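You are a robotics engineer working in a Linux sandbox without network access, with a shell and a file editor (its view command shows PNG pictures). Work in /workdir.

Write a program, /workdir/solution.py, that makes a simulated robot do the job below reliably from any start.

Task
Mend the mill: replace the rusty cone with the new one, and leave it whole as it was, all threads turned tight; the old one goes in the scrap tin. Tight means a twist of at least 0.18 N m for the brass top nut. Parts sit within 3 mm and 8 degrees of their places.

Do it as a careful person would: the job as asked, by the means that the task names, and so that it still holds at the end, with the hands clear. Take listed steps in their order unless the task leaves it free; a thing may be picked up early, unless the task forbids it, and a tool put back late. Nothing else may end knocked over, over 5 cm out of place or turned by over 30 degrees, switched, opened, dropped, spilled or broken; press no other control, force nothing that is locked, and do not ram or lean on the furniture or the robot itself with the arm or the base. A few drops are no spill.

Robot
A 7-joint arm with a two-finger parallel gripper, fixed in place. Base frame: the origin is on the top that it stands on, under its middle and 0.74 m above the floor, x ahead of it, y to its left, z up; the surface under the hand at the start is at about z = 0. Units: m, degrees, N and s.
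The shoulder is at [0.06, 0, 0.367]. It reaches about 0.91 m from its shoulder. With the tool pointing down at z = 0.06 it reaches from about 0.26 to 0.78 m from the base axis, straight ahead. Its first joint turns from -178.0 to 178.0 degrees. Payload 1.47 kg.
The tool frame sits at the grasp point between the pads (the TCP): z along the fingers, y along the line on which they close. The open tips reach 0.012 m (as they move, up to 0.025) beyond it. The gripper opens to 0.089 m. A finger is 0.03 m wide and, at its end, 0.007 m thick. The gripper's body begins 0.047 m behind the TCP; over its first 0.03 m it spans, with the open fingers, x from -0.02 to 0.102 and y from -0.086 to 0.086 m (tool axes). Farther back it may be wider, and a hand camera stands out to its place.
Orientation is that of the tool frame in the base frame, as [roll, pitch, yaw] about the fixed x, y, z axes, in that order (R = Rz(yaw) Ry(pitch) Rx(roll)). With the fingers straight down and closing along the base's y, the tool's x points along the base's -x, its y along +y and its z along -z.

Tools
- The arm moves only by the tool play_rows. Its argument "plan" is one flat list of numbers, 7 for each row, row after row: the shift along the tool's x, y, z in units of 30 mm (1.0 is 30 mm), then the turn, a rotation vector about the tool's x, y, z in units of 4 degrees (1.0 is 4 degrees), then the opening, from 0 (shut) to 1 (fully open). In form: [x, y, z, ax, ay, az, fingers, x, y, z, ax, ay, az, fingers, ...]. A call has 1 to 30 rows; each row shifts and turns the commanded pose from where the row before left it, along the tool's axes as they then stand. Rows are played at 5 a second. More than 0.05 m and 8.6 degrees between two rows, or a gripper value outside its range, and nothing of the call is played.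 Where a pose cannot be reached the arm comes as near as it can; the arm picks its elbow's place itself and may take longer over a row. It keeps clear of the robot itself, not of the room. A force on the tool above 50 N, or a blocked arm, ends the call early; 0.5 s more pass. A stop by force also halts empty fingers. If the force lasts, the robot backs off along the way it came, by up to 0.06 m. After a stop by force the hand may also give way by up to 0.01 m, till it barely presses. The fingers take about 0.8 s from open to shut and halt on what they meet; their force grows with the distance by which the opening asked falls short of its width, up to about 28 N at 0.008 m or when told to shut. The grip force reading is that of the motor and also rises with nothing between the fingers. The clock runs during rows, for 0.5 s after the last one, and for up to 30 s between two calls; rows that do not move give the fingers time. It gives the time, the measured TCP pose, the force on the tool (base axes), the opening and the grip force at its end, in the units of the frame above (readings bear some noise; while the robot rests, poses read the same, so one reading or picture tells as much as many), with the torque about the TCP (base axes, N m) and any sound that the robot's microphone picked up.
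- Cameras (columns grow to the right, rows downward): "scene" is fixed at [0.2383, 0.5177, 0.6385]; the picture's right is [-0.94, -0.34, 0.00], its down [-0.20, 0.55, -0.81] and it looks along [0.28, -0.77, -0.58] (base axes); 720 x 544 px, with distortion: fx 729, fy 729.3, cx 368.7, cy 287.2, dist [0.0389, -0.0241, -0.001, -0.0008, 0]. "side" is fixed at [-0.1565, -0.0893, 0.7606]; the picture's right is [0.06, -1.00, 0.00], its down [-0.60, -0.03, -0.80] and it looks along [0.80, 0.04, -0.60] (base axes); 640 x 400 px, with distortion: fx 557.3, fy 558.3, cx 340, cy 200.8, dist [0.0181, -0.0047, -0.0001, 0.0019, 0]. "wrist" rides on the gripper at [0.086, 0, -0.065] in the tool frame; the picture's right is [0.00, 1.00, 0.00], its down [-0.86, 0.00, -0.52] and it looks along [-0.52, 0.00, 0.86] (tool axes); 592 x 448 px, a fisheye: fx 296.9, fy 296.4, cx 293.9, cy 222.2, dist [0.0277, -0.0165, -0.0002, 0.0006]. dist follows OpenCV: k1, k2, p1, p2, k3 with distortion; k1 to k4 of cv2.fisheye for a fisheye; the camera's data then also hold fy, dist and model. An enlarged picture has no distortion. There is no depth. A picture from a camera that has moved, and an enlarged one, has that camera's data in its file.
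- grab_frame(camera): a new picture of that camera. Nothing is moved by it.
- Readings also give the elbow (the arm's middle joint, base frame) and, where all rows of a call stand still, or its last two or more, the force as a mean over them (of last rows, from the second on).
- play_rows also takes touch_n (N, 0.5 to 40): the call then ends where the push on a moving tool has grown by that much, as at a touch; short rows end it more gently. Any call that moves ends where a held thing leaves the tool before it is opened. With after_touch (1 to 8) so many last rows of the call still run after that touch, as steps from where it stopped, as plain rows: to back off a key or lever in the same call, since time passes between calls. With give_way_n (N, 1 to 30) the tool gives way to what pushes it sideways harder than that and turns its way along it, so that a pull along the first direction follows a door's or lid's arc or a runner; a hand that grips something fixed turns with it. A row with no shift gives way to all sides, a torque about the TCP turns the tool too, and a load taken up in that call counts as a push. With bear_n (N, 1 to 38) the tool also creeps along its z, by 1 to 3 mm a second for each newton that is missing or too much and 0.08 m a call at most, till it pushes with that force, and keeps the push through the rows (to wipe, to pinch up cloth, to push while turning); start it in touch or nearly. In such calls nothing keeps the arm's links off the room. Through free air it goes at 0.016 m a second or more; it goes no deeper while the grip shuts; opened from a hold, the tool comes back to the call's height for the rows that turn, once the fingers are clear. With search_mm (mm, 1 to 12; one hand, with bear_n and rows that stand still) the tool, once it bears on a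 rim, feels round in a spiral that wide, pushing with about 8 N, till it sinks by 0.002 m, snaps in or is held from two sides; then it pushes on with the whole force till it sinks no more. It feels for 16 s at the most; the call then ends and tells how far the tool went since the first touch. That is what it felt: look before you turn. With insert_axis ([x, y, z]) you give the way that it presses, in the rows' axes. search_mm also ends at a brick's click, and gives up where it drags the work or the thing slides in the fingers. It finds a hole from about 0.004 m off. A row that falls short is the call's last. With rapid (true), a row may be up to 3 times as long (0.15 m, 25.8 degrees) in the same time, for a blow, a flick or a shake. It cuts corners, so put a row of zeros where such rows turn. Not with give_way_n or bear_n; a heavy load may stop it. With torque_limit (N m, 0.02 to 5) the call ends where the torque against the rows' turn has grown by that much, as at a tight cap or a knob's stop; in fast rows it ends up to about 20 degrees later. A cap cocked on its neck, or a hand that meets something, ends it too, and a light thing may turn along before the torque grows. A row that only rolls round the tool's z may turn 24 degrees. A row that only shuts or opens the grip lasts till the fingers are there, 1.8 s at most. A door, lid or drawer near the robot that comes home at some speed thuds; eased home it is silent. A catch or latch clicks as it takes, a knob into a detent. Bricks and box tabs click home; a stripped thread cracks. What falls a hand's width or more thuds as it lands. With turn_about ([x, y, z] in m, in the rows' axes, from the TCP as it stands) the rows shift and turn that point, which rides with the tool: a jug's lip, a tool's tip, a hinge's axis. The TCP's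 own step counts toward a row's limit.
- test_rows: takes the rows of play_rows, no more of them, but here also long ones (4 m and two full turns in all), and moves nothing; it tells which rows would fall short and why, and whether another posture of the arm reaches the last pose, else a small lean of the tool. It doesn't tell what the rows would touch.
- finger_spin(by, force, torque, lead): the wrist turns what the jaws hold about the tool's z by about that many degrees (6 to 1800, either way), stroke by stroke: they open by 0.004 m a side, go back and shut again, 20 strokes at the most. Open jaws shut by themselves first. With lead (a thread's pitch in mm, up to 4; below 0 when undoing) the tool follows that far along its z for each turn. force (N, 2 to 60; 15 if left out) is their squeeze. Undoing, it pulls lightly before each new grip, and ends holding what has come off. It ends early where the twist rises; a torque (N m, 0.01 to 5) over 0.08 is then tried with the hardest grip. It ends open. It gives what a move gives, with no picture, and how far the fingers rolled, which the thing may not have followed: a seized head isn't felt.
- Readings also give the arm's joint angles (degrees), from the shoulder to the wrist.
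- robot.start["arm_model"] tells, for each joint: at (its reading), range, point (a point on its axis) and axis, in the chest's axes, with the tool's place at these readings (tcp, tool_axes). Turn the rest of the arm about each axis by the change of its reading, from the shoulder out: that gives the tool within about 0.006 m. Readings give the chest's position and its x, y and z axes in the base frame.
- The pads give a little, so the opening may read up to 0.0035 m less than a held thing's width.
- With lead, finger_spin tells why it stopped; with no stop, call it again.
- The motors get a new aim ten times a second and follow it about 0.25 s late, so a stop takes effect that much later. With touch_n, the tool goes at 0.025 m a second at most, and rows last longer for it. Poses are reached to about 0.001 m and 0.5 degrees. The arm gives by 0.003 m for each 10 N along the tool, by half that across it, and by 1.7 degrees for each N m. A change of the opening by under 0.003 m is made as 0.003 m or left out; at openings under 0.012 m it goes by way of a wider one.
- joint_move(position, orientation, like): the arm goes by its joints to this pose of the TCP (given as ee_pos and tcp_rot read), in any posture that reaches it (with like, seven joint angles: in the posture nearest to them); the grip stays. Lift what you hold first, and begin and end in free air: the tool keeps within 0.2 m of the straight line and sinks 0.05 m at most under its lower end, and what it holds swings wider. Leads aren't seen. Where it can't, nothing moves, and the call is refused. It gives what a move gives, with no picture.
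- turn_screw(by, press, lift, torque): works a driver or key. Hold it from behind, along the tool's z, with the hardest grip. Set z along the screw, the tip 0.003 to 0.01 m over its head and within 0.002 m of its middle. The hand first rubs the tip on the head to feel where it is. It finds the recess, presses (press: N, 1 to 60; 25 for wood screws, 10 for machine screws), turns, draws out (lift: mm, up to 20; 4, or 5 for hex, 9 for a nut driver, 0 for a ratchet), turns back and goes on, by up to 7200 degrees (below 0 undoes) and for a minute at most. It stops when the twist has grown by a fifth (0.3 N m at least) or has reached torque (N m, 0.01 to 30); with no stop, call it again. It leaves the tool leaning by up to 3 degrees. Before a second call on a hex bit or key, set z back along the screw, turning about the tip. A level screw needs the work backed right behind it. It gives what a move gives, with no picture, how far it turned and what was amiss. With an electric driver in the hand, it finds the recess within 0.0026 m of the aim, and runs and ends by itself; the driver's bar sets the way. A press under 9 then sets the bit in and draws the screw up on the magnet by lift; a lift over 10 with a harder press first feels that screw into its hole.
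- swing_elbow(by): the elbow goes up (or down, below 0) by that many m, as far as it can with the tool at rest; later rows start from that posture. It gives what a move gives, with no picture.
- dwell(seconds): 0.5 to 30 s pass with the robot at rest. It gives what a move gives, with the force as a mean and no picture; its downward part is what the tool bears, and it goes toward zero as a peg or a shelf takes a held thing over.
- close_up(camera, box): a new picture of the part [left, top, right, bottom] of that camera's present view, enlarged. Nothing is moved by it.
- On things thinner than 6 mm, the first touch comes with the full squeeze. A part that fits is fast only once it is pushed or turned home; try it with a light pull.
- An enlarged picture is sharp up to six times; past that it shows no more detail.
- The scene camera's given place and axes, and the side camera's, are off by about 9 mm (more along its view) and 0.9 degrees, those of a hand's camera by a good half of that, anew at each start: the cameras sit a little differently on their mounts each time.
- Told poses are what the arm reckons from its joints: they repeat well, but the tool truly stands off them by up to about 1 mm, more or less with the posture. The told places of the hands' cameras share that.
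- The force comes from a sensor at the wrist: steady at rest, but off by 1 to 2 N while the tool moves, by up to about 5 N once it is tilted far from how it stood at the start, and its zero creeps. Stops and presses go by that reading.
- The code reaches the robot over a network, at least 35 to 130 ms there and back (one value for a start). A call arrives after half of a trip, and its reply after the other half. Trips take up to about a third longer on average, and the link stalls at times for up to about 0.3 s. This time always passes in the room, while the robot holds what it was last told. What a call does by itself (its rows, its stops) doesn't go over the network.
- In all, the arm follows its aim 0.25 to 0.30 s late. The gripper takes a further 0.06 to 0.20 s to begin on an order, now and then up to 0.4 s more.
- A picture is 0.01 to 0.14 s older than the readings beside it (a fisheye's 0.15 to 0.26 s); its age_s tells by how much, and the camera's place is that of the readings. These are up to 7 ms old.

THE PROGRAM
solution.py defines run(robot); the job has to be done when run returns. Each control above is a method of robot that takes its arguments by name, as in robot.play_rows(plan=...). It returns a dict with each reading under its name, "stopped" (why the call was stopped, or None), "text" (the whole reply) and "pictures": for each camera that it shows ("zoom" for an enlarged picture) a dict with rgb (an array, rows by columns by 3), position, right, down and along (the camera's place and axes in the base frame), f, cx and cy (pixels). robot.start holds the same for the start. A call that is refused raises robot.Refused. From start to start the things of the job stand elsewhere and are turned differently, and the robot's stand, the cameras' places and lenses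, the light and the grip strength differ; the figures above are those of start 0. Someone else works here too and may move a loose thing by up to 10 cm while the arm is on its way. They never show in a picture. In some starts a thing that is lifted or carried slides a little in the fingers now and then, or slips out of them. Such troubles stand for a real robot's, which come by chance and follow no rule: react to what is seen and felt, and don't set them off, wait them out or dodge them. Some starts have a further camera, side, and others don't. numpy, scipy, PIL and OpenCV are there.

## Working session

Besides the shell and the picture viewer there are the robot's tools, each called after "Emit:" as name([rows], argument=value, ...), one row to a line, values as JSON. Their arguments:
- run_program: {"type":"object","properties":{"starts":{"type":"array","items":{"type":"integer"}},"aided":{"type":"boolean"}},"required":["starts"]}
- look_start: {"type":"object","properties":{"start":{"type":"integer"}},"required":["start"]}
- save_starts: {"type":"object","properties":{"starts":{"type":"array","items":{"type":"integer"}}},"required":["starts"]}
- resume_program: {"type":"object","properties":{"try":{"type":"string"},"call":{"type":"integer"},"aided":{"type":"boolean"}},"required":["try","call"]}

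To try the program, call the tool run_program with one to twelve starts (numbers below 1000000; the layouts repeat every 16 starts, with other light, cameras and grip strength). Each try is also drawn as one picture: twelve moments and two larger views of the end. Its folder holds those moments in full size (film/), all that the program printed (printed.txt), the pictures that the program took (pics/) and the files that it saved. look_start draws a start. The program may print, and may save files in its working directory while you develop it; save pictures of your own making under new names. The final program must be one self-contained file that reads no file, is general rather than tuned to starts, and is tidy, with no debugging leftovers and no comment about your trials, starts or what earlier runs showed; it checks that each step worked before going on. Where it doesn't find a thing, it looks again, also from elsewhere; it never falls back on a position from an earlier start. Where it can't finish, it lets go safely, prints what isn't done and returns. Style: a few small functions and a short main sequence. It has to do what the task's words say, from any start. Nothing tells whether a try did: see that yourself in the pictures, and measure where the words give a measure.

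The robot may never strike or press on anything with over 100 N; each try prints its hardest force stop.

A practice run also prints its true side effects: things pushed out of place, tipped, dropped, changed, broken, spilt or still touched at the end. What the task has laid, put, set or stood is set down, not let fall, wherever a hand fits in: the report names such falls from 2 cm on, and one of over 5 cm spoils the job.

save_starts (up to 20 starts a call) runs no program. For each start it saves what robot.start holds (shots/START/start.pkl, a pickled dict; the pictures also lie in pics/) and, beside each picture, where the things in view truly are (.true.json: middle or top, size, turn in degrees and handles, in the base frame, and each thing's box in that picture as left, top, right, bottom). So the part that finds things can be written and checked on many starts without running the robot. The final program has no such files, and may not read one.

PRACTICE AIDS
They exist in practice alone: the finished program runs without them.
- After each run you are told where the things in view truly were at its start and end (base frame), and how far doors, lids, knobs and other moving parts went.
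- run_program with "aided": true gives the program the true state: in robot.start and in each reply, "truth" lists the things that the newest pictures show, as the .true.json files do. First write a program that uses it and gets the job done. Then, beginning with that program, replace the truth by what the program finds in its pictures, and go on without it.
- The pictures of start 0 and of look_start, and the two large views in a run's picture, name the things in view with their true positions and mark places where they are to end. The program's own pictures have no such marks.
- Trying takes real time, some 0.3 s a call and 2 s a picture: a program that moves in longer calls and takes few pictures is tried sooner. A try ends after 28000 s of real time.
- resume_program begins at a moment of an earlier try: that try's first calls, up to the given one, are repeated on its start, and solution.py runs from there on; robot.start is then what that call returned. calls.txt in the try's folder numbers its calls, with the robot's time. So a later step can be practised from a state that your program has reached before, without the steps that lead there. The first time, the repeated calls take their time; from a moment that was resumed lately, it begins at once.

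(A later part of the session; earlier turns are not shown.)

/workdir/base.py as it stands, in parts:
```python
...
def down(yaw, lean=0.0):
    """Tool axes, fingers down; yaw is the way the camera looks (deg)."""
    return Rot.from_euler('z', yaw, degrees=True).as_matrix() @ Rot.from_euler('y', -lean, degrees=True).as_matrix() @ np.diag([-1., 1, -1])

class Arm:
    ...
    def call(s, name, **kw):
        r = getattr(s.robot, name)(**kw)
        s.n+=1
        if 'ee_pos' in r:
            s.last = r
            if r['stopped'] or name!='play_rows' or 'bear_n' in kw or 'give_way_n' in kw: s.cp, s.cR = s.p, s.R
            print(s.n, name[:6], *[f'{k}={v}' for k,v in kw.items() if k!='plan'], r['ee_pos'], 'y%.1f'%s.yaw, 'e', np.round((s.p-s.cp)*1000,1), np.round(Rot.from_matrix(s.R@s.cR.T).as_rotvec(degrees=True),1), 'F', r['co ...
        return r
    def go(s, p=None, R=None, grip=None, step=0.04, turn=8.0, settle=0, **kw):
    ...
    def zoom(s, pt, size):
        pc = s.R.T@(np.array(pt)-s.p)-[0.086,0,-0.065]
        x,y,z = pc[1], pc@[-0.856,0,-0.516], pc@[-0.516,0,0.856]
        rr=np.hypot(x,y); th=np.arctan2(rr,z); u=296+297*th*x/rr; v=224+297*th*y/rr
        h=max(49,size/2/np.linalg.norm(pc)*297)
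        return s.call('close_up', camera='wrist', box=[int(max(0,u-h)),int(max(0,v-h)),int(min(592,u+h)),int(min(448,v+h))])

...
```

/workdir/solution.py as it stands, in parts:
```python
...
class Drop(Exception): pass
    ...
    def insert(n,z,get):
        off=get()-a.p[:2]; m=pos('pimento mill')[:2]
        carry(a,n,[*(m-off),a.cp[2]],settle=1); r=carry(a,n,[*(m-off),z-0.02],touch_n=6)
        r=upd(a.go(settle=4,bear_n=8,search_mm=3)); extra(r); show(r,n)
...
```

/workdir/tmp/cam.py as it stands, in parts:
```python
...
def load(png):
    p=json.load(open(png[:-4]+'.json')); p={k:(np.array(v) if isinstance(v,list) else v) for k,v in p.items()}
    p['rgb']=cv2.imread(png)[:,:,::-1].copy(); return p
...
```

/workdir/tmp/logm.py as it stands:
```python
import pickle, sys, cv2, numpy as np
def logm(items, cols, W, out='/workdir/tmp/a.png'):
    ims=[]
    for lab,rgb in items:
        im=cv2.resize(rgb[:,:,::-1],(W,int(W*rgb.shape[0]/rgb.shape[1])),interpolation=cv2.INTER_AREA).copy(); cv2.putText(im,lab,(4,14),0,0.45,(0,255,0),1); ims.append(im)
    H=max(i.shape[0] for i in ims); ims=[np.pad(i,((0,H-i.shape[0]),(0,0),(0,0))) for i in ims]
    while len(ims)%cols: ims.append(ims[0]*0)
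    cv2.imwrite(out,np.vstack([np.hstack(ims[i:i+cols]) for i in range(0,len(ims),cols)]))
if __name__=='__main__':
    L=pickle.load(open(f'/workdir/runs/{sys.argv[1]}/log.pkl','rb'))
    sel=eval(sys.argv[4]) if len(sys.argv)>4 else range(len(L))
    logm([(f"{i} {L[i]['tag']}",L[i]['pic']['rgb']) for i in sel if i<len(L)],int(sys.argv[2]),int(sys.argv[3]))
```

View /workdir/tmp/a.png

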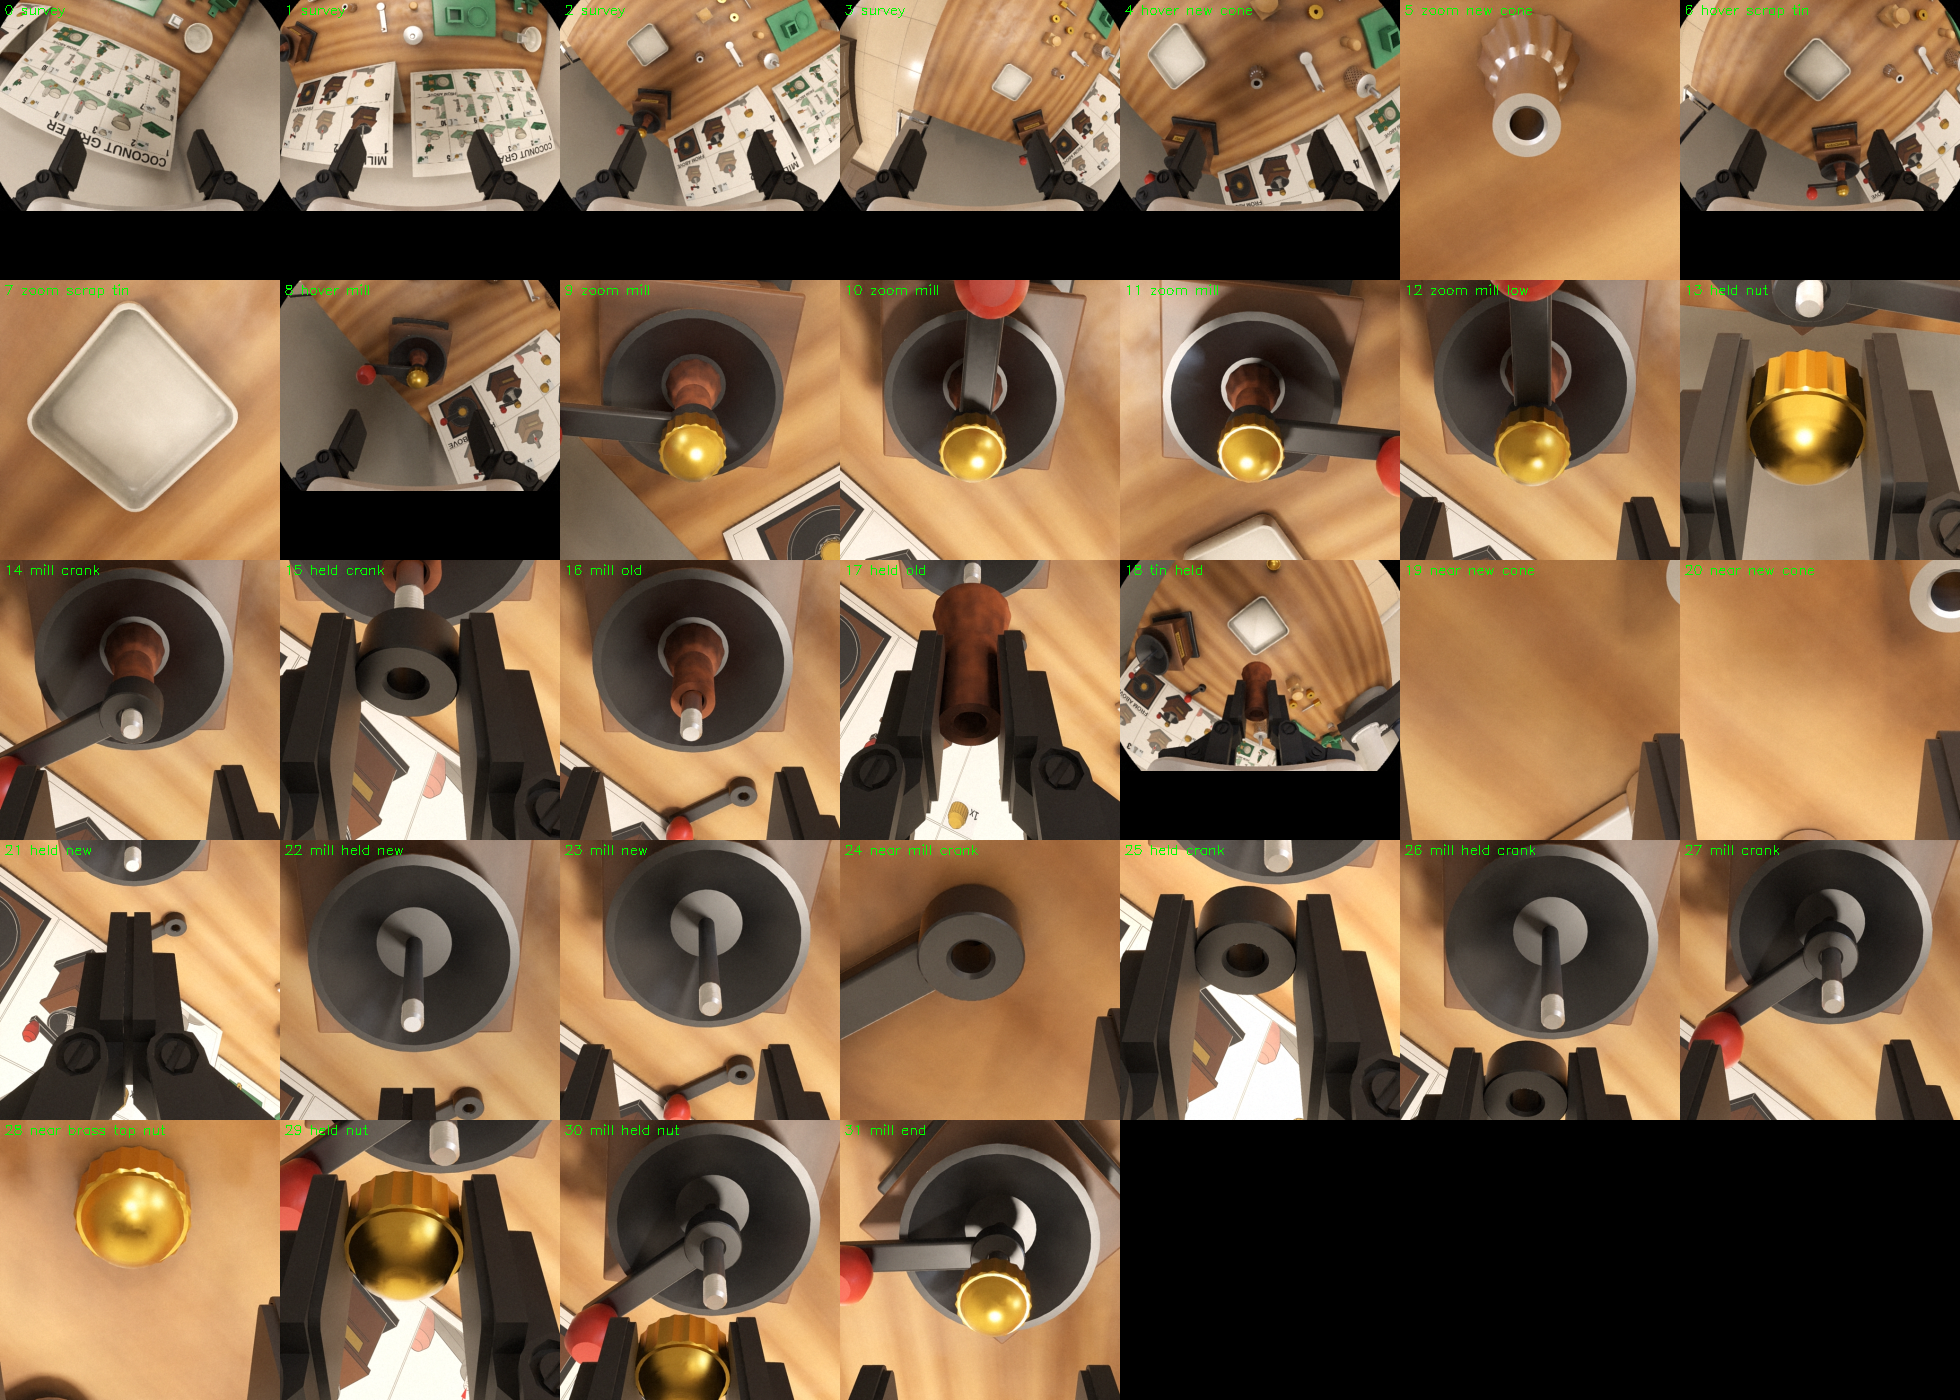

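```bash
cd /workdir
mkdir -p src; cat > src/a_head.py <<'E'
"""Mend the mill: take off nut, crank and rusty cone, fit the new cone, and put it together again."""
from collections import namedtuple

import cv2
import numpy as np
from scipy import ndimage
from scipy.spatial.transform import Rotation

MM = 0.001
X, Y, Z = np.eye(3)
Pose = namedtuple("Pose", "p R")


def turn(axis, degrees):
    return Rotation.from_rotvec(np.radians(degrees) * np.asarray(axis)).as_matrix()


def unit(v):
    return v / (np.linalg.norm(v, axis=-1, keepdims=True) + 1e-12)


def heading(v):
    return np.degrees(np.arctan2(v[1], v[0]))


def wrap(degrees, period=360):
    return (degrees + period / 2) % period - period / 2


def tilt(pose):
    return np.degrees(np.arccos(np.clip(pose.R[2, 2], -1, 1)))


def at(p, z):
    return np.array([p[0], p[1], z])


E
cat > src/b_shape.py <<'E'
# ---------------------------------------------------------------- shapes of the things

class Shape:
    """Turned solids (x of the axis, [(r, z), ...]) and boxes (low, high), all in mm."""

    def __init__(self, turned=(), boxes=(), step=1.0):
        self.boxes = [np.array(box) * MM for box in boxes]
        self.sections, creases, skin = [], [], []
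        for x, profile in turned:
            profile = np.array(profile, float)
            section = cv2.fillPoly(np.zeros((900, 300), np.uint8), [np.int32(profile * 5)], 1)
            self.sections.append((x * MM, cv2.erode(section, np.ones((3, 3), np.uint8))))
            sides = np.diff(profile, axis=0)
            for (r, z), a, b in zip(profile[1:], unit(sides), unit(sides[1:])):
                if a @ b < 0.85:
                    out = self._fan(int(2 * np.pi * r / step))
                    creases.append(np.c_[x * X + r * out + z * Z, np.cross(Z, out)])
            out = self._fan(90)
            for start, side in zip(profile, sides):
                count, (dr, dz) = int(np.linalg.norm(side) / step) + 1, unit(side)
                for r, z in start + np.outer(np.arange(count) + 0.5, side / count):
                    skin.append(np.c_[x * X + r * out + z * Z, dz * out - dr * Z])
        for low, high in np.reshape(boxes, (-1, 2, 3)):
            for axis in range(3):
                for corner in np.ndindex(2, 2):
                    line = np.tile(np.where(np.insert(corner, axis, 0), high, low), (int((high - low)[axis] / step), 1))
                    line = line + np.outer(np.arange(len(line)) * step, np.eye(3)[axis])
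                    creases.append(np.c_[line, np.tile(np.eye(3)[axis], (len(line), 1))])
        self.creases, self.skin = (np.vstack(a) * [MM, MM, MM, 1, 1, 1] for a in (creases, skin))
        self.points = np.vstack([self.creases, self.skin[::7]])[:, :3]

    @staticmethod
    def _fan(count):
        angle = np.arange(count) * 2 * np.pi / count
        return np.c_[np.cos(angle), np.sin(angle), 0 * angle]

    def holds(self, p):
        """Which of the points (in the shape's own axes) lie inside it."""
        inside = np.zeros(p.shape[:-1], bool)
        for x, section in self.sections:
            r, z = np.hypot(p[..., 0] - x, p[..., 1]) * 5000, p[..., 2] * 5000
            inside |= (z > 0) & (section[np.clip(z, 0, 899).astype(int), np.minimum(r, 299).astype(int)] > 0)
        for low, high in self.boxes:
            inside |= np.all((p > low + 0.2 * MM) & (p < high - 0.2 * MM), -1)
        return inside

    def edges(self, pose, eye):
        """Points on the edges that show from the eye, and the normals across them."""
        eye = (eye - pose.p) @ pose.R
        rim = self.skin[abs(np.sum(unit(eye - self.skin[:, :3]) * self.skin[:, 3:], 1)) < 0.035]
        p = np.vstack([self.creases[:, :3], rim[:, :3]])
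        ray = unit(eye - p)
        normal = np.vstack([unit(np.cross(ray[:len(self.creases)], self.creases[:, 3:])), rim[:, 3:]])
        seen = ~self.holds(p[:, None] + ray[:, None] * np.geomspace(MM, 0.08, 16)[:, None]).any(1)
        return pose.p + p[seen] @ pose.R.T, normal[seen] @ pose.R.T


E
cat > src/c_models.py <<'E'
DOME = [(11.4 * np.cos(a), 12 + 9 * np.sin(a)) for a in np.linspace(0, np.pi / 2, 9)]
BARREL = [(10 - 4 * s * s, 21.5 + 12.5 * s) for s in np.linspace(-1, 1, 9)]
NUT = Shape([(0, [(0, 13), (4, 13), (4, 0), (13, 0), (13, 12), *DOME])])
CONE = Shape([(0, [(4.5, 26), (4.5, 0), (15.5, 0), (11, 22), (9, 22), (9, 52), (5.5, 52), (4.5, 51), (4.5, 26)])])
CRANK = Shape([(0, [(4.5, 6), (4.5, 0), (12, 0), (12, 13), (5.5, 13), (4.5, 12), (4.5, 6)]),
               (66, [(0, 9), *BARREL, (0, 34)])], [((10, -7, 3), (78, 7, 9))])
MILL = Shape([(0, [(0, 80), (22, 80), (43, 108), (39, 108), (18, 86), (0, 86)])], [((-56, -56, 72), (56, 56, 80))], step=2)


E
cat > src/d_vision.py <<'E'
# ---------------------------------------------------------------- finding shapes in pictures

class View:
    """A picture of the hand's camera; mount is how the camera truly sits against its told place."""

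    def __init__(self, picture, mount):
        self.picture = picture
        self.rgb = picture["rgb"].astype(np.float32)
        self.tone = np.log(self.rgb + 30)
        told = np.array([picture[k] for k in ("right", "down", "along")]).T
        self.eye = picture["position"] + told @ mount[:3]
        self.axes = told @ Rotation.from_rotvec(mount[3:]).as_matrix()

    def pixels(self, points):
        cam = self.picture
        x, y, z = np.moveaxis((points - self.eye) @ self.axes, -1, 0)
        if cam.get("model") == "fisheye":
            r = np.hypot(x, y) + 1e-9
            angle = np.arctan2(r, z)
            scale = angle * np.polyval([*cam["dist"][::-1], 1], np.minimum(angle, 1.4) ** 2) / r
        else:
            scale = 1 / np.maximum(z, 1e-3)
        return np.float32(np.stack([cam["f"] * x * scale + cam["cx"], cam.get("fy", cam["f"]) * y * scale + cam["cy"]], -1))

    def sample(self, image, points, pitch=0.0):
        """The image's values at a sheet of points that lie pitch apart; NaN outside the picture."""
        blur = 0.5 * pitch * self.picture["f"] / np.linalg.norm(points.mean((0, 1)) - self.eye)
        image = cv2.GaussianBlur(image, (0, 0), max(blur, 0.6))
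        return cv2.remap(image, self.pixels(points), None, cv2.INTER_LINEAR, borderValue=(np.nan,) * 3)


def sheet(centre, half, pitch):
    """A level square of points round the centre, indexed by x and y."""
    line = np.arange(-round(half / pitch), round(half / pitch) + 1) * pitch
    return centre + line[:, None, None] * X + line[None, :, None] * Y


def grain(view, grid, pitch):
    """How the edges run on a level sheet: doubled angles of the gradient, as complex numbers up to 1."""
    tone = view.sample(view.tone, grid, pitch)
    g = np.nan_to_num(cv2.Sobel(tone, -1, 0, 1) + 1j * cv2.Sobel(tone, -1, 1, 0)) / 8
    field = (g * g).mean(-1) / ((abs(g) ** 2).mean(-1) + 0.02 ** 2)
    return field.astype(np.complex64)


def search(shape, poses, views, half, pitch, keep=1):
    """Slide each pose over a level square round the first; gives the best (score, pose) at distinct places."""
    margin = int(np.linalg.norm(shape.points, axis=1).max() / pitch) + 2
    size = 2 * round(half / pitch) + 1
    centre, layers = poses[0].p, {}
    best, which = np.full((size, size), -1.0), np.zeros((size, size), int)
    for index, pose in enumerate(poses):
        total = np.zeros((size, size), np.float32)
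        for v, view in enumerate(views):
            points, normals = shape.edges(Pose(at(centre, pose.p[2]), pose.R), view.eye)
            every = len(points) // 150 + 1
            points, normals = points[::every], normals[::every]
            levels = np.round(points[:, 2] / (2 * pitch))
            ray = view.eye - points
            points = points + ray * ((levels * 2 * pitch - points[:, 2]) / ray[:, 2])[:, None]
            cells = np.clip(np.round((points - centre)[:, :2] / pitch), -margin, margin).astype(int) + margin
            turns = np.exp(-2j * np.arctan2(normals[:, 1], normals[:, 0])) / len(points) / len(views)
            for level, (i, j), way in zip(levels, cells, turns.astype(np.complex64)):
                if (v, level) not in layers:
                    layers[v, level] = grain(view, sheet(at(centre, level * 2 * pitch), (size // 2 + margin) * pitch, pitch), pitch)
                total += (layers[v, level][i:i + size, j:j + size] * way).real
        which[total > best] = index
        best = np.maximum(best, total)
    peaks = np.argwhere(best == ndimage.maximum_filter(best, int(0.012 / pitch) | 1))
    found = []
    for i, j in sorted(peaks, key=lambda cell: -best[tuple(cell)])[:keep]:
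        pose = poses[which[i, j]]
        found.append((best[i, j], Pose(at(centre, pose.p[2]) + ((i - size // 2) * X + (j - size // 2) * Y) * pitch, pose.R)))
    return found


def offsets(shape, pose, view, reach):
    """For each edge point of the shape, how far along its normal the picture's edge lies, and how clear it is."""
    points, normals = shape.edges(pose, view.eye)
    steps = np.linspace(-reach, reach, 17)
    tone = view.sample(view.tone, points[:, None] + normals[:, None] * steps[:, None], reach / 4)
    slope = np.sqrt(np.mean((tone[:, 2:] - tone[:, :-2]) ** 2, -1))
    shown = np.isfinite(slope).all(1)
    points, normals, slope = points[shown], normals[shown], slope[shown]
    peak = (slope[:, 1:-1] >= slope[:, :-2]) & (slope[:, 1:-1] >= slope[:, 2:])
    merit = peak * np.sqrt(slope[:, 1:-1]) * np.exp(-(steps[2:-2] / reach) ** 2 * 2)
    k, row = merit.argmax(1), np.arange(len(points))
    a, b, c = slope[row, k], slope[row, k + 1], slope[row, k + 2]
    offset = steps[k + 2] + np.clip((c - a) / (4 * b - 2 * a - 2 * c + 1e-9), -0.5, 0.5) * reach / 8
    return points, normals, offset, peak[row, k] * b ** 2 / (b ** 2 + 0.03 ** 2)


def solve(rows, values, weights, scale, spread):
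    """Robust least squares, each unknown held near zero by its spread."""
    step = np.zeros(len(spread))
    for _ in range(5):
        w = weights / (1 + ((values - rows @ step) / scale) ** 2) ** 2 / scale ** 2
        step = np.linalg.solve(rows.T * w @ rows + np.diag(np.maximum(spread, 1e-7) ** -2.0), rows.T * w @ values)
    return step


def moved(pose, step):
    return Pose(pose.p + step[:3], Rotation.from_rotvec(step[3:6]).as_matrix() @ pose.R)


def fit(shape, pose, views, spread, reach=1.5 * MM):
    """Move the pose till the shape's edges lie on the pictures'; gives the share that do, and the pose."""
    for width in reach * np.array([1, 1, 0.7, 0.5, 0.5]):
        points, normals, offset, clear = map(np.concatenate, zip(*(offsets(shape, pose, v, width) for v in views)))
        rows = np.c_[normals, np.cross(points - pose.p, normals)]
        pose = moved(pose, solve(rows, offset, clear, width / 2, np.array(spread)))
    return np.sum(clear * (abs(offset) < width / 3)) / max(len(offset), 60), pose


E
cat > tmp/dev.py <<'E'
import sys, pickle, glob, time, re
sys.path.insert(0,'/workdir/tmp')
from logm import logm
import os
exec(''.join(open(f).read() for f in sorted(glob.glob('/workdir/src/[a-z]_*.py'))))
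np.set_printoptions(precision=2, suppress=True, linewidth=160)
def L(run): return pickle.load(open(f'/workdir/runs/{run}/log.pkl','rb'))
def tr(e,n):
    for t in e['truth']:
        if t['name']==n and 'centre' in t: return t
def overlay(view, items, k=2):
    im=cv2.resize(view.picture['rgb'],None,fx=k,fy=k,interpolation=cv2.INTER_CUBIC)
    for sh,pose in items:
        p,_=sh.edges(pose,view.eye)
        for u,v in (view.pixels(p)+0.5)*k-0.5:
            if abs(u)<1e4 and abs(v)<1e4: cv2.circle(im,(int(u*8),int(v*8)),8,(0,255,0),-1,cv2.LINE_AA,3)
    return im
E
cd tmp; cat > t1.py <<'E'
from dev import *
l=L('010_start3'); out=[]
for e in [e for e in l if e['tag']=='zoom mill']:
    v=View(e['pic'],np.zeros(6)); m=tr(e,'pimento mill'); t=time.time()
    R=turn(Z,m['yaw'])
    (s,p),=search(MILL,[Pose(at(m['centre'],z),R) for z in np.arange(-0.012,0.013,0.002)],[v],0.02,0.001)
    s2,p2=fit(MILL,p,[v],[.01,.01,.01,0,0,.1],0.003)
    print(s,p.p*1000,s2,p2.p*1000,m['centre'],time.time()-t)
    out.append(('',overlay(v,[(MILL,p2),(NUT,Pose(p2.p+0.151*Z,R)),(CRANK,Pose(p2.p+0.138*Z,R))])))
logm(out[:3:2],2,900)
E
python3 t1.py
```

```text
0.4187735617160797 [ 225. -413.   -8.] 0.5217759 [ 224.41 -413.87   -8.34] [0.227, -0.411, 0.081] 0.4673478603363037
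0.38839638233184814 [ 230. -414.    6.] 0.44663778 [ 231.   -413.59    4.99] [0.227, -0.411, 0.081] 0.44377589225769043
0.4307991564273834 [ 229. -405.  -10.] 0.48253167 [ 230.25 -405.47   -7.64] [0.227, -0.411, 0.081] 0.42817068099975586
```

View /workdir/tmp/a.png

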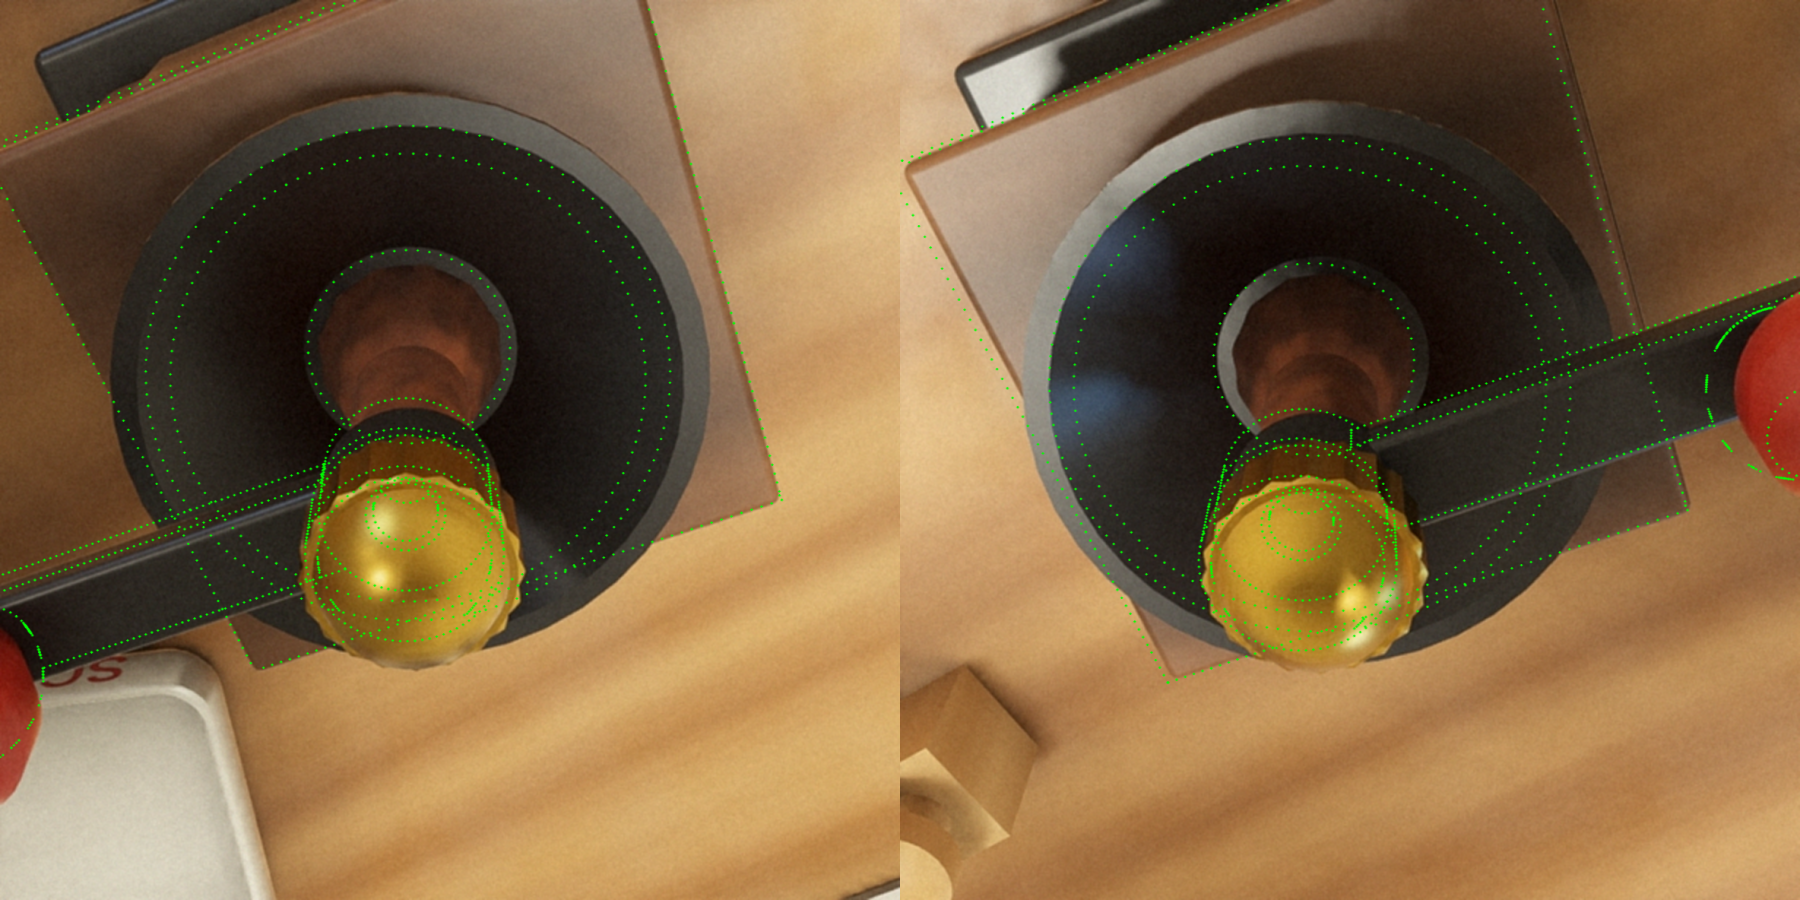

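```bash
cd /workdir; cat base.py > solution.py; cat >> solution.py <<'E'

LOG=[]
def snap(a, tag, pt=None, size=None):
    r = a.call('grab_frame', camera='wrist') if pt is None else a.zoom(pt,size)
    pic = list(r['pictures'].values())[0]
    LOG.append(dict(tag=tag, pic=pic, p=a.p, R=a.R, w=a.last['grip_width'], truth=r['truth']))
    pickle.dump(LOG, open('log.pkl','wb'))
def run(robot):
    a = Arm(robot); a.cR=down(91)
    m=np.array([0.390,-0.564]); c=[0.211,-0.423]; P=[0.201,-0.601]; Q=[0.1315,-0.520]; tin=[0.331,-0.371]
    a.go([*m,0.26],grip=0.089)
    for z,y in [(0.26,91),(0.36,91),(0.36,180),(0.22,180)]:
        a.go([*m,z],down(y),settle=2); snap(a,'mill',[*m,0.12],0.15)
    a.go([*m,0.25],down(91)); a.go([*tin,0.25],settle=2); snap(a,'tin',[*tin,0.01],0.16)
    for z,y in [(0.25,91),(0.19,170),(0.19,235),(0.11,170),(0.11,60),(0.19,-25),(0.11,-25)]:
        a.go([*c,z],down(y),settle=2); snap(a,'cone',[*c,0.035],0.06)
    a.go([*c,0.15],down(0))
    for n,p,s in [('nut',P,0.04),('crank',[Q[0],Q[1]-0.033],0.11)]:
        a.go([*p,0.15]); a.go([*p,0.08],settle=2); snap(a,n,[*p,0.015],s)
        for k in range(3):
            err=np.array([*p,0.08])-a.p; print('ERR',np.round(err*1000,1)); a.go(a.cp+err,settle=2)
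        a.go([*p,0.15])
    R=down(0,45)
    for n,p,z,h,s,d in [('crank',[Q[0],Q[1]-0.033],0.065,0.017,0.11,0.17),('nut',[P[0],P[1]],0.07,0.01,0.04,0.17),('cone',c,0.08,0.026,0.07,0.17),('mill',m,0.16,0.10,0.17,0.2)]:
        tcp=np.array([p[0]-d,p[1],z])-R@[0.086,0,-0.065]
        a.go([*tcp[:2],0.2],R); a.go(tcp,settle=2); snap(a,n+' side',[*p,h],s); a.go([*tcp[:2],0.2])
    a.go([0.10,-0.58,0.25],down(0)); a.go([0.10,-0.58,0.25],down(95))
    for lean in (0,-30,-65,-80):
        a.go([0.10,-0.58,0.25],down(95,lean),settle=2); print(a.last['joint angles'],a.last['elbow'])
        if lean in(0,-65):
            for cam in ('scene','side'):
                r=a.call('grab_frame',camera=cam); LOG.append(dict(tag=cam,pic=r['pictures'][cam],p=a.p,R=a.R,w=0.089,truth=[]))
    pickle.dump(LOG, open('log.pkl','wb'))
    for p in ([0.10,-0.58,0.25],[0.10,-0.58,0.05],[0.10,-0.45,0.05],[0.1,-0.7,0.05]):
        rv=Rot.from_matrix(a.cR.T@down(95,-65)).as_rotvec(degrees=True)
        print(a.call('test_rows',plan=[float(v) for v in [*(a.cR.T@(p-a.cp)/0.03),*(rv/4),1]])['text'])
E
```

```text
(no output)
```

Emit:
resume_program(try="007_start4", call=31, aided=true)

```text
start 4: the program ran to its end; ended at 335 s after 71 calls; force stops 0; side effects: none; picture: runs/011_start4/film.png
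truly, at the start (base frame, m): pimento mill middle [0.39, -0.564, 0.081], turned -89.0 degrees; new cone middle [0.211, -0.423, 0.026], turned -178.0 degrees; mill crank middle [0.39, -0.597, 0.155], turned -89.0 degrees; brass top nut middle [0.39, -0.564, 0.161], turned -89.0 degrees; rusty cone middle [0.39, -0.564, 0.112], turned -89.0 degrees; scrap tin top [0.331, -0.371, 0.004], turned 127.0 degrees; wooden pusher middle [0.215, -0.252, 0.035], turned -90.0 degrees; thumb nut middle [0.2, -0.186, 0.012], turned -90.0 degrees; thumb nut middle [0.262, -0.186, 0.012], turned -90.0 degrees; scrap tin middle [0.331, -0.371, 0.011], turned 127.0 degrees; lock pin middle [0.229, -0.125, 0.009], turned -90.0 degrees; grater crank middle [0.358, -0.24, 0.016], turned 0.0 degrees; crank grip middle [0.34, -0.15, 0.023], turned -90.0 degrees
truly, at the end (base frame, m): pimento mill middle [0.39, -0.564, 0.081], turned -89.0 degrees; new cone middle [0.211, -0.423, 0.026], turned -178.0 degrees; mill crank middle [0.132, -0.553, 0.017], turned -89.0 degrees; brass top nut middle [0.201, -0.601, 0.011], turned 91.0 degrees; rusty cone middle [0.39, -0.564, 0.112], turned -89.0 degrees; scrap tin top [0.331, -0.371, 0.004], turned 127.0 degrees; scrap tin middle [0.331, -0.371, 0.011], turned 127.0 degrees; wooden pusher middle [0.215, -0.252, 0.035], turned -90.0 degrees
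 e [-0.4 -1.1 -0. ] [-0.1  0.1  0. ] F [-1.1, 1.0, -0.3] Tz -0.11 w 0.0888 0.1 j7 32.7 
45 play_r [0.0679, -0.5535, 0.1998] y0.1 e [-0.4 -0.5 -0.2] [-0.1  0.2  0. ] F [0.0, 0.2, -1.0] Tz -0.04 w 0.0888 0.1 j7 41.0 
46 play_r [0.1374, -0.6013, 0.1991] y-0.0 e [-0.4 -0.3 -0.9] [0.1 0.2 0.1] F [-0.6, 1.2, -0.8] Tz -0.14 w 0.0888 0.1 j7 49.1 
47 play_r [0.1375, -0.602, 0.0848] y0.1 e [-0.3 -1.  -0. ] [-0.1  0.1  0. ] F [-1.0, 0.8, -0.7] Tz -0.08 w 0.0888 0.1 j7 41.5 
49 play_r [0.1375, -0.6014, 0.1997] y-0.0 e [-0.3 -0.4 -0.3] [-0.   0.2 -0. ] F [-0.6, 0.7, -0.3] Tz -0.07 w 0.0888 0.0 j7 49.0 
50 play_r [0.1471, -0.4245, 0.1994] y0.1 e [-0.7 -1.5 -0.6] [-0.   0.1  0.1] F [-0.6, 1.0, -0.9] Tz -0.1 w 0.0888 0.2 j7 38.3 
51 play_r [0.1469, -0.424, 0.0949] y0.1 e [-0.9 -1.   0.1] [-0.1  0.1  0. ] F [-0.9, 1.0, -0.4] Tz -0.11 w 0.0888 0.0 j7 24.1 
53 play_r [0.1469, -0.4239, 0.1999] y-0.0 e [-0.9 -0.9 -0.1] [-0.1  0.2 -0.1] F [-0.5, 0.7, -0.4] Tz -0.09 w 0.0888 0.1 j7 38.4 
54 play_r [0.297, -0.5648, 0.2004] y0.1 e [ 0.2 -0.8  0.4] [-0.   0.1  0.1] F [-0.8, 1.2, -0.2] Tz -0.14 w 0.0888 0.0 j7 55.3 
55 play_r [0.2966, -0.5652, 0.1747] y0.1 e [-0.2 -1.2 -0.1] [-0.   0.1  0.1] F [-0.4, 0.8, -0.4] Tz -0.08 w 0.0888 0.1 j7 53.0 
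57 play_r [0.297, -0.5638, 0.1998] y0.0 e [ 0.2  0.2 -0.2] [-0.   0.1  0. ] F [-0.6, 1.1, -1.0] Tz -0.1 w 0.0888 0.1 j7 55.2 
58 play_r [0.1004, -0.5814, 0.2493] y0.2 e [ 0.4 -1.4 -0.7] [ 0.1 -0.2  0.2] F [-0.2, 0.1, -0.3] Tz 0.01 w 0.0888 0.1 j7 71.7 
59 play_r [0.101, -0.5809, 0.2496] y95.2 e [ 1.  -0.9 -0.4] [-0.   0.1  0.2] F [-0.1, 0.2, -0.1] Tz 0.0 w 0.0888 0.1 j7 -15.6 
60 play_r [0.1008, -0.5808, 0.2492] y95.1 e [ 0.8 -0.8 -0.8] [0.1 0.1 0.1] F [-0.2, 0.3, 0.0] Tz 0.0 w 0.0888 0.0 j7 -15.5 
[-53.0, 31.8, -40.6, 95.1, 22.8, 61.8, -15.5] [0.1461, -0.1709, 0.5949]
63 play_r [0.1007, -0.581, 0.2497] y95.2 e [ 0.7 -1.  -0.3] [ 0.1 -0.2  0.3] F [0.1, 0.5, -0.5] Tz 0.0 w 0.0888 0.1 j7 -28.3 
[-48.7, 16.4, -35.4, 125.7, 35.2, 13.0, -28.3] [0.119, -0.1128, 0.636]
64 play_r [0.0998, -0.5811, 0.2498] y94.9 e [-0.2 -1.1 -0.2] [-0.1 -0.1  0.1] F [-0.4, 1.0, -0.5] Tz 0.05 w 0.0888 0.1 j7 -21.0 
[-117.1, 31.9, 35.0, 140.8, 7.4, -53.8, -21.0] [-0.001, -0.1839, 0.593]
67 play_r [0.0998, -0.5814, 0.2497] y93.8 e [-0.2 -1.4 -0.3] [ 0.1 -0.2 -0. ] F [-0.3, 0.9, 0.3] Tz 0.04 w 0.0888 0.1 j7 -21.7 
[-114.7, 45.8, 31.0, 136.6, -2.8, -76.0, -21.7] [-0.0158, -0.2311, 0.5389]
every row is in reach
every row is in reach
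every row is in reach
every row is in reach
```

```bash
cd /workdir; grep ERR runs/011_start4/printed.txt | tr '\n' ' '; grep -n -A1 ERR runs/011_start4/printed.txt | grep play | cut -c1-90; cd tmp; cat > t2.py <<'E'
from dev import *
from scipy.optimize import least_squares
l=L('011_start4')
# ring centre of the cone's bore, as a ray, in each view
RING=Shape([(0,[(4.6,40),(9,40),(9,52),(5.5,52),(4.6,51),(4.6,40)])],step=0.5)
obs=[]
for e in l:
    if e['tag']=='cone':
        v=View(e['pic'],np.zeros(6))
        (s,p),=search(RING,[Pose(np.array([.211,-.423,z]),np.eye(3)) for z in np.arange(-.012,.013,.003)],[v],0.015,0.0005)
        s2,p=fit(RING,p,[v],[.01,.01,.01,0,0,0],0.0008)
        obs.append((e,v.pixels(p.p+0.052*Z))); print(round(s,2),round(s2,2),p.p*1000)
def res(x): return np.concatenate([View(e['pic'],x[:6]).pixels(np.array([x[6],x[7],0.052])).astype(float)-uv for e,uv in obs]+[x[:3]/0.005,x[3:6]/0.009])
r=least_squares(res,[0,0,0,0,0,0,.211,-.423],diff_step=None,x_scale=1e-3,jac=lambda x:np.array([(res(x+d*1e-4)-res(x-d*1e-4))/2e-4 for d in np.eye(8)]).T)
print(r.x*1000,r.fun); np.save('mount4.npy',r.x[:6])
mount=r.x[:6]; out=[]
def section(e,c,half,zc,px=900):
    v=View(e['pic'],mount); d=unit(at(np.array([*c,0])-v.eye,0)); side=np.cross(d,Z)
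    lin=np.linspace(-half,half,px); P=at(c,zc)+lin[None,:,None]*side-lin[:,None,None]*Z
    im=cv2.remap(e['pic']['rgb'],v.pixels(P),None,cv2.INTER_CUBIC); im=(255*(im/255.)**0.7).astype(np.uint8)
    st=5 if half<0.04 else 10
    for k in range(-200,250,st):
        u=int(round((k*MM+half)/(2*half)*(px-1))); w=int(round((zc+half-k*MM)/(2*half)*(px-1)))
        for a,b in(((u,0),(u,px)),((0,w),(px,w))):
            o=im.copy(); cv2.line(o,a,b,(0,255,255),1); im=cv2.addWeighted(im,.6,o,.4,0)
        cv2.putText(im,str(k),(u+2,px-5),0,.4,(0,0,255)); cv2.putText(im,str(k),(2,w-2),0,.4,(0,0,255))
    return im
T={e['tag']:e for e in l}
logm([('',section(T['cone side'],r.x[6:8],0.033,0.027)),('',section(T['nut side'],[0.201,-0.601],0.019,0.011)),('',section(T['crank side'],[0.1316,-0.553],0.05,0.017)),('',section(T['mill side'],[0.39,-0.564],0.085,0.09))],2,900)
E
python3 t2.py
```

```text
ERR [0.4 1.3 0.1] ERR [-0.1  0.1  0.1] ERR [-0.1  0.1  0.1] ERR [ 0.3  0.8 -0.3] ERR [-0.5  0.3 -0.3] ERR [1.1 0.  1. ] 19-31 play_r [0.2011, -0.6011, 0.0799] y0.0 e [-0.3 -1.4 -0.2] [-0.1 -0.   0. ] F [-0.2, 0
21-32 play_r [0.2011, -0.6011, 0.0799] y0.0 e [-0.2 -1.5 -0.3] [-0.1 -0.   0. ] F [0.0, 0.
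23-33 play_r [0.2011, -0.6011, 0.0799] y0.0 e [-0.1 -1.6 -0.4] [-0.1 -0.   0. ] F [0.2, 0.
28-38 play_r [0.132, -0.5533, 0.0803] y-0.0 e [ 0.2 -1.1  0.6] [-0.1  0.  -0. ] F [-0.1, 0
30-39 play_r [0.1304, -0.553, 0.079] y-0.0 e [-0.9 -1.1 -0.4] [-0.1  0.  -0. ] F [0.0, 0.6
32-40 play_r [0.132, -0.553, 0.0802] y-0.0 e [-0.4 -1.1 -0.2] [-0.1  0.  -0. ] F [0.0, -0.
0.81 0.68 [ 208.14 -415.45    8.57]
0.78 0.62 [ 204.81 -424.08    8.45]
0.82 0.66 [ 210.1  -428.52    8.83]
0.71 0.73 [ 205.73 -424.4     8.19]
0.8 0.72 [ 210.8  -416.74    8.22]
0.82 0.66 [ 217.87 -422.22    8.22]
0.82 0.8 [ 216.52 -421.86    8.45]
[  -2.84   -6.54    3.7    13.29   -0.09    1.24  211.05 -422.35] [ 0.15 -1.03  0.52  0.64  0.31  1.3  -0.45 -0.23 -1.18  0.79 -1.01 -0.68  1.65 -0.91 -0.57 -1.31  0.74  1.48 -0.01  0.14]
```

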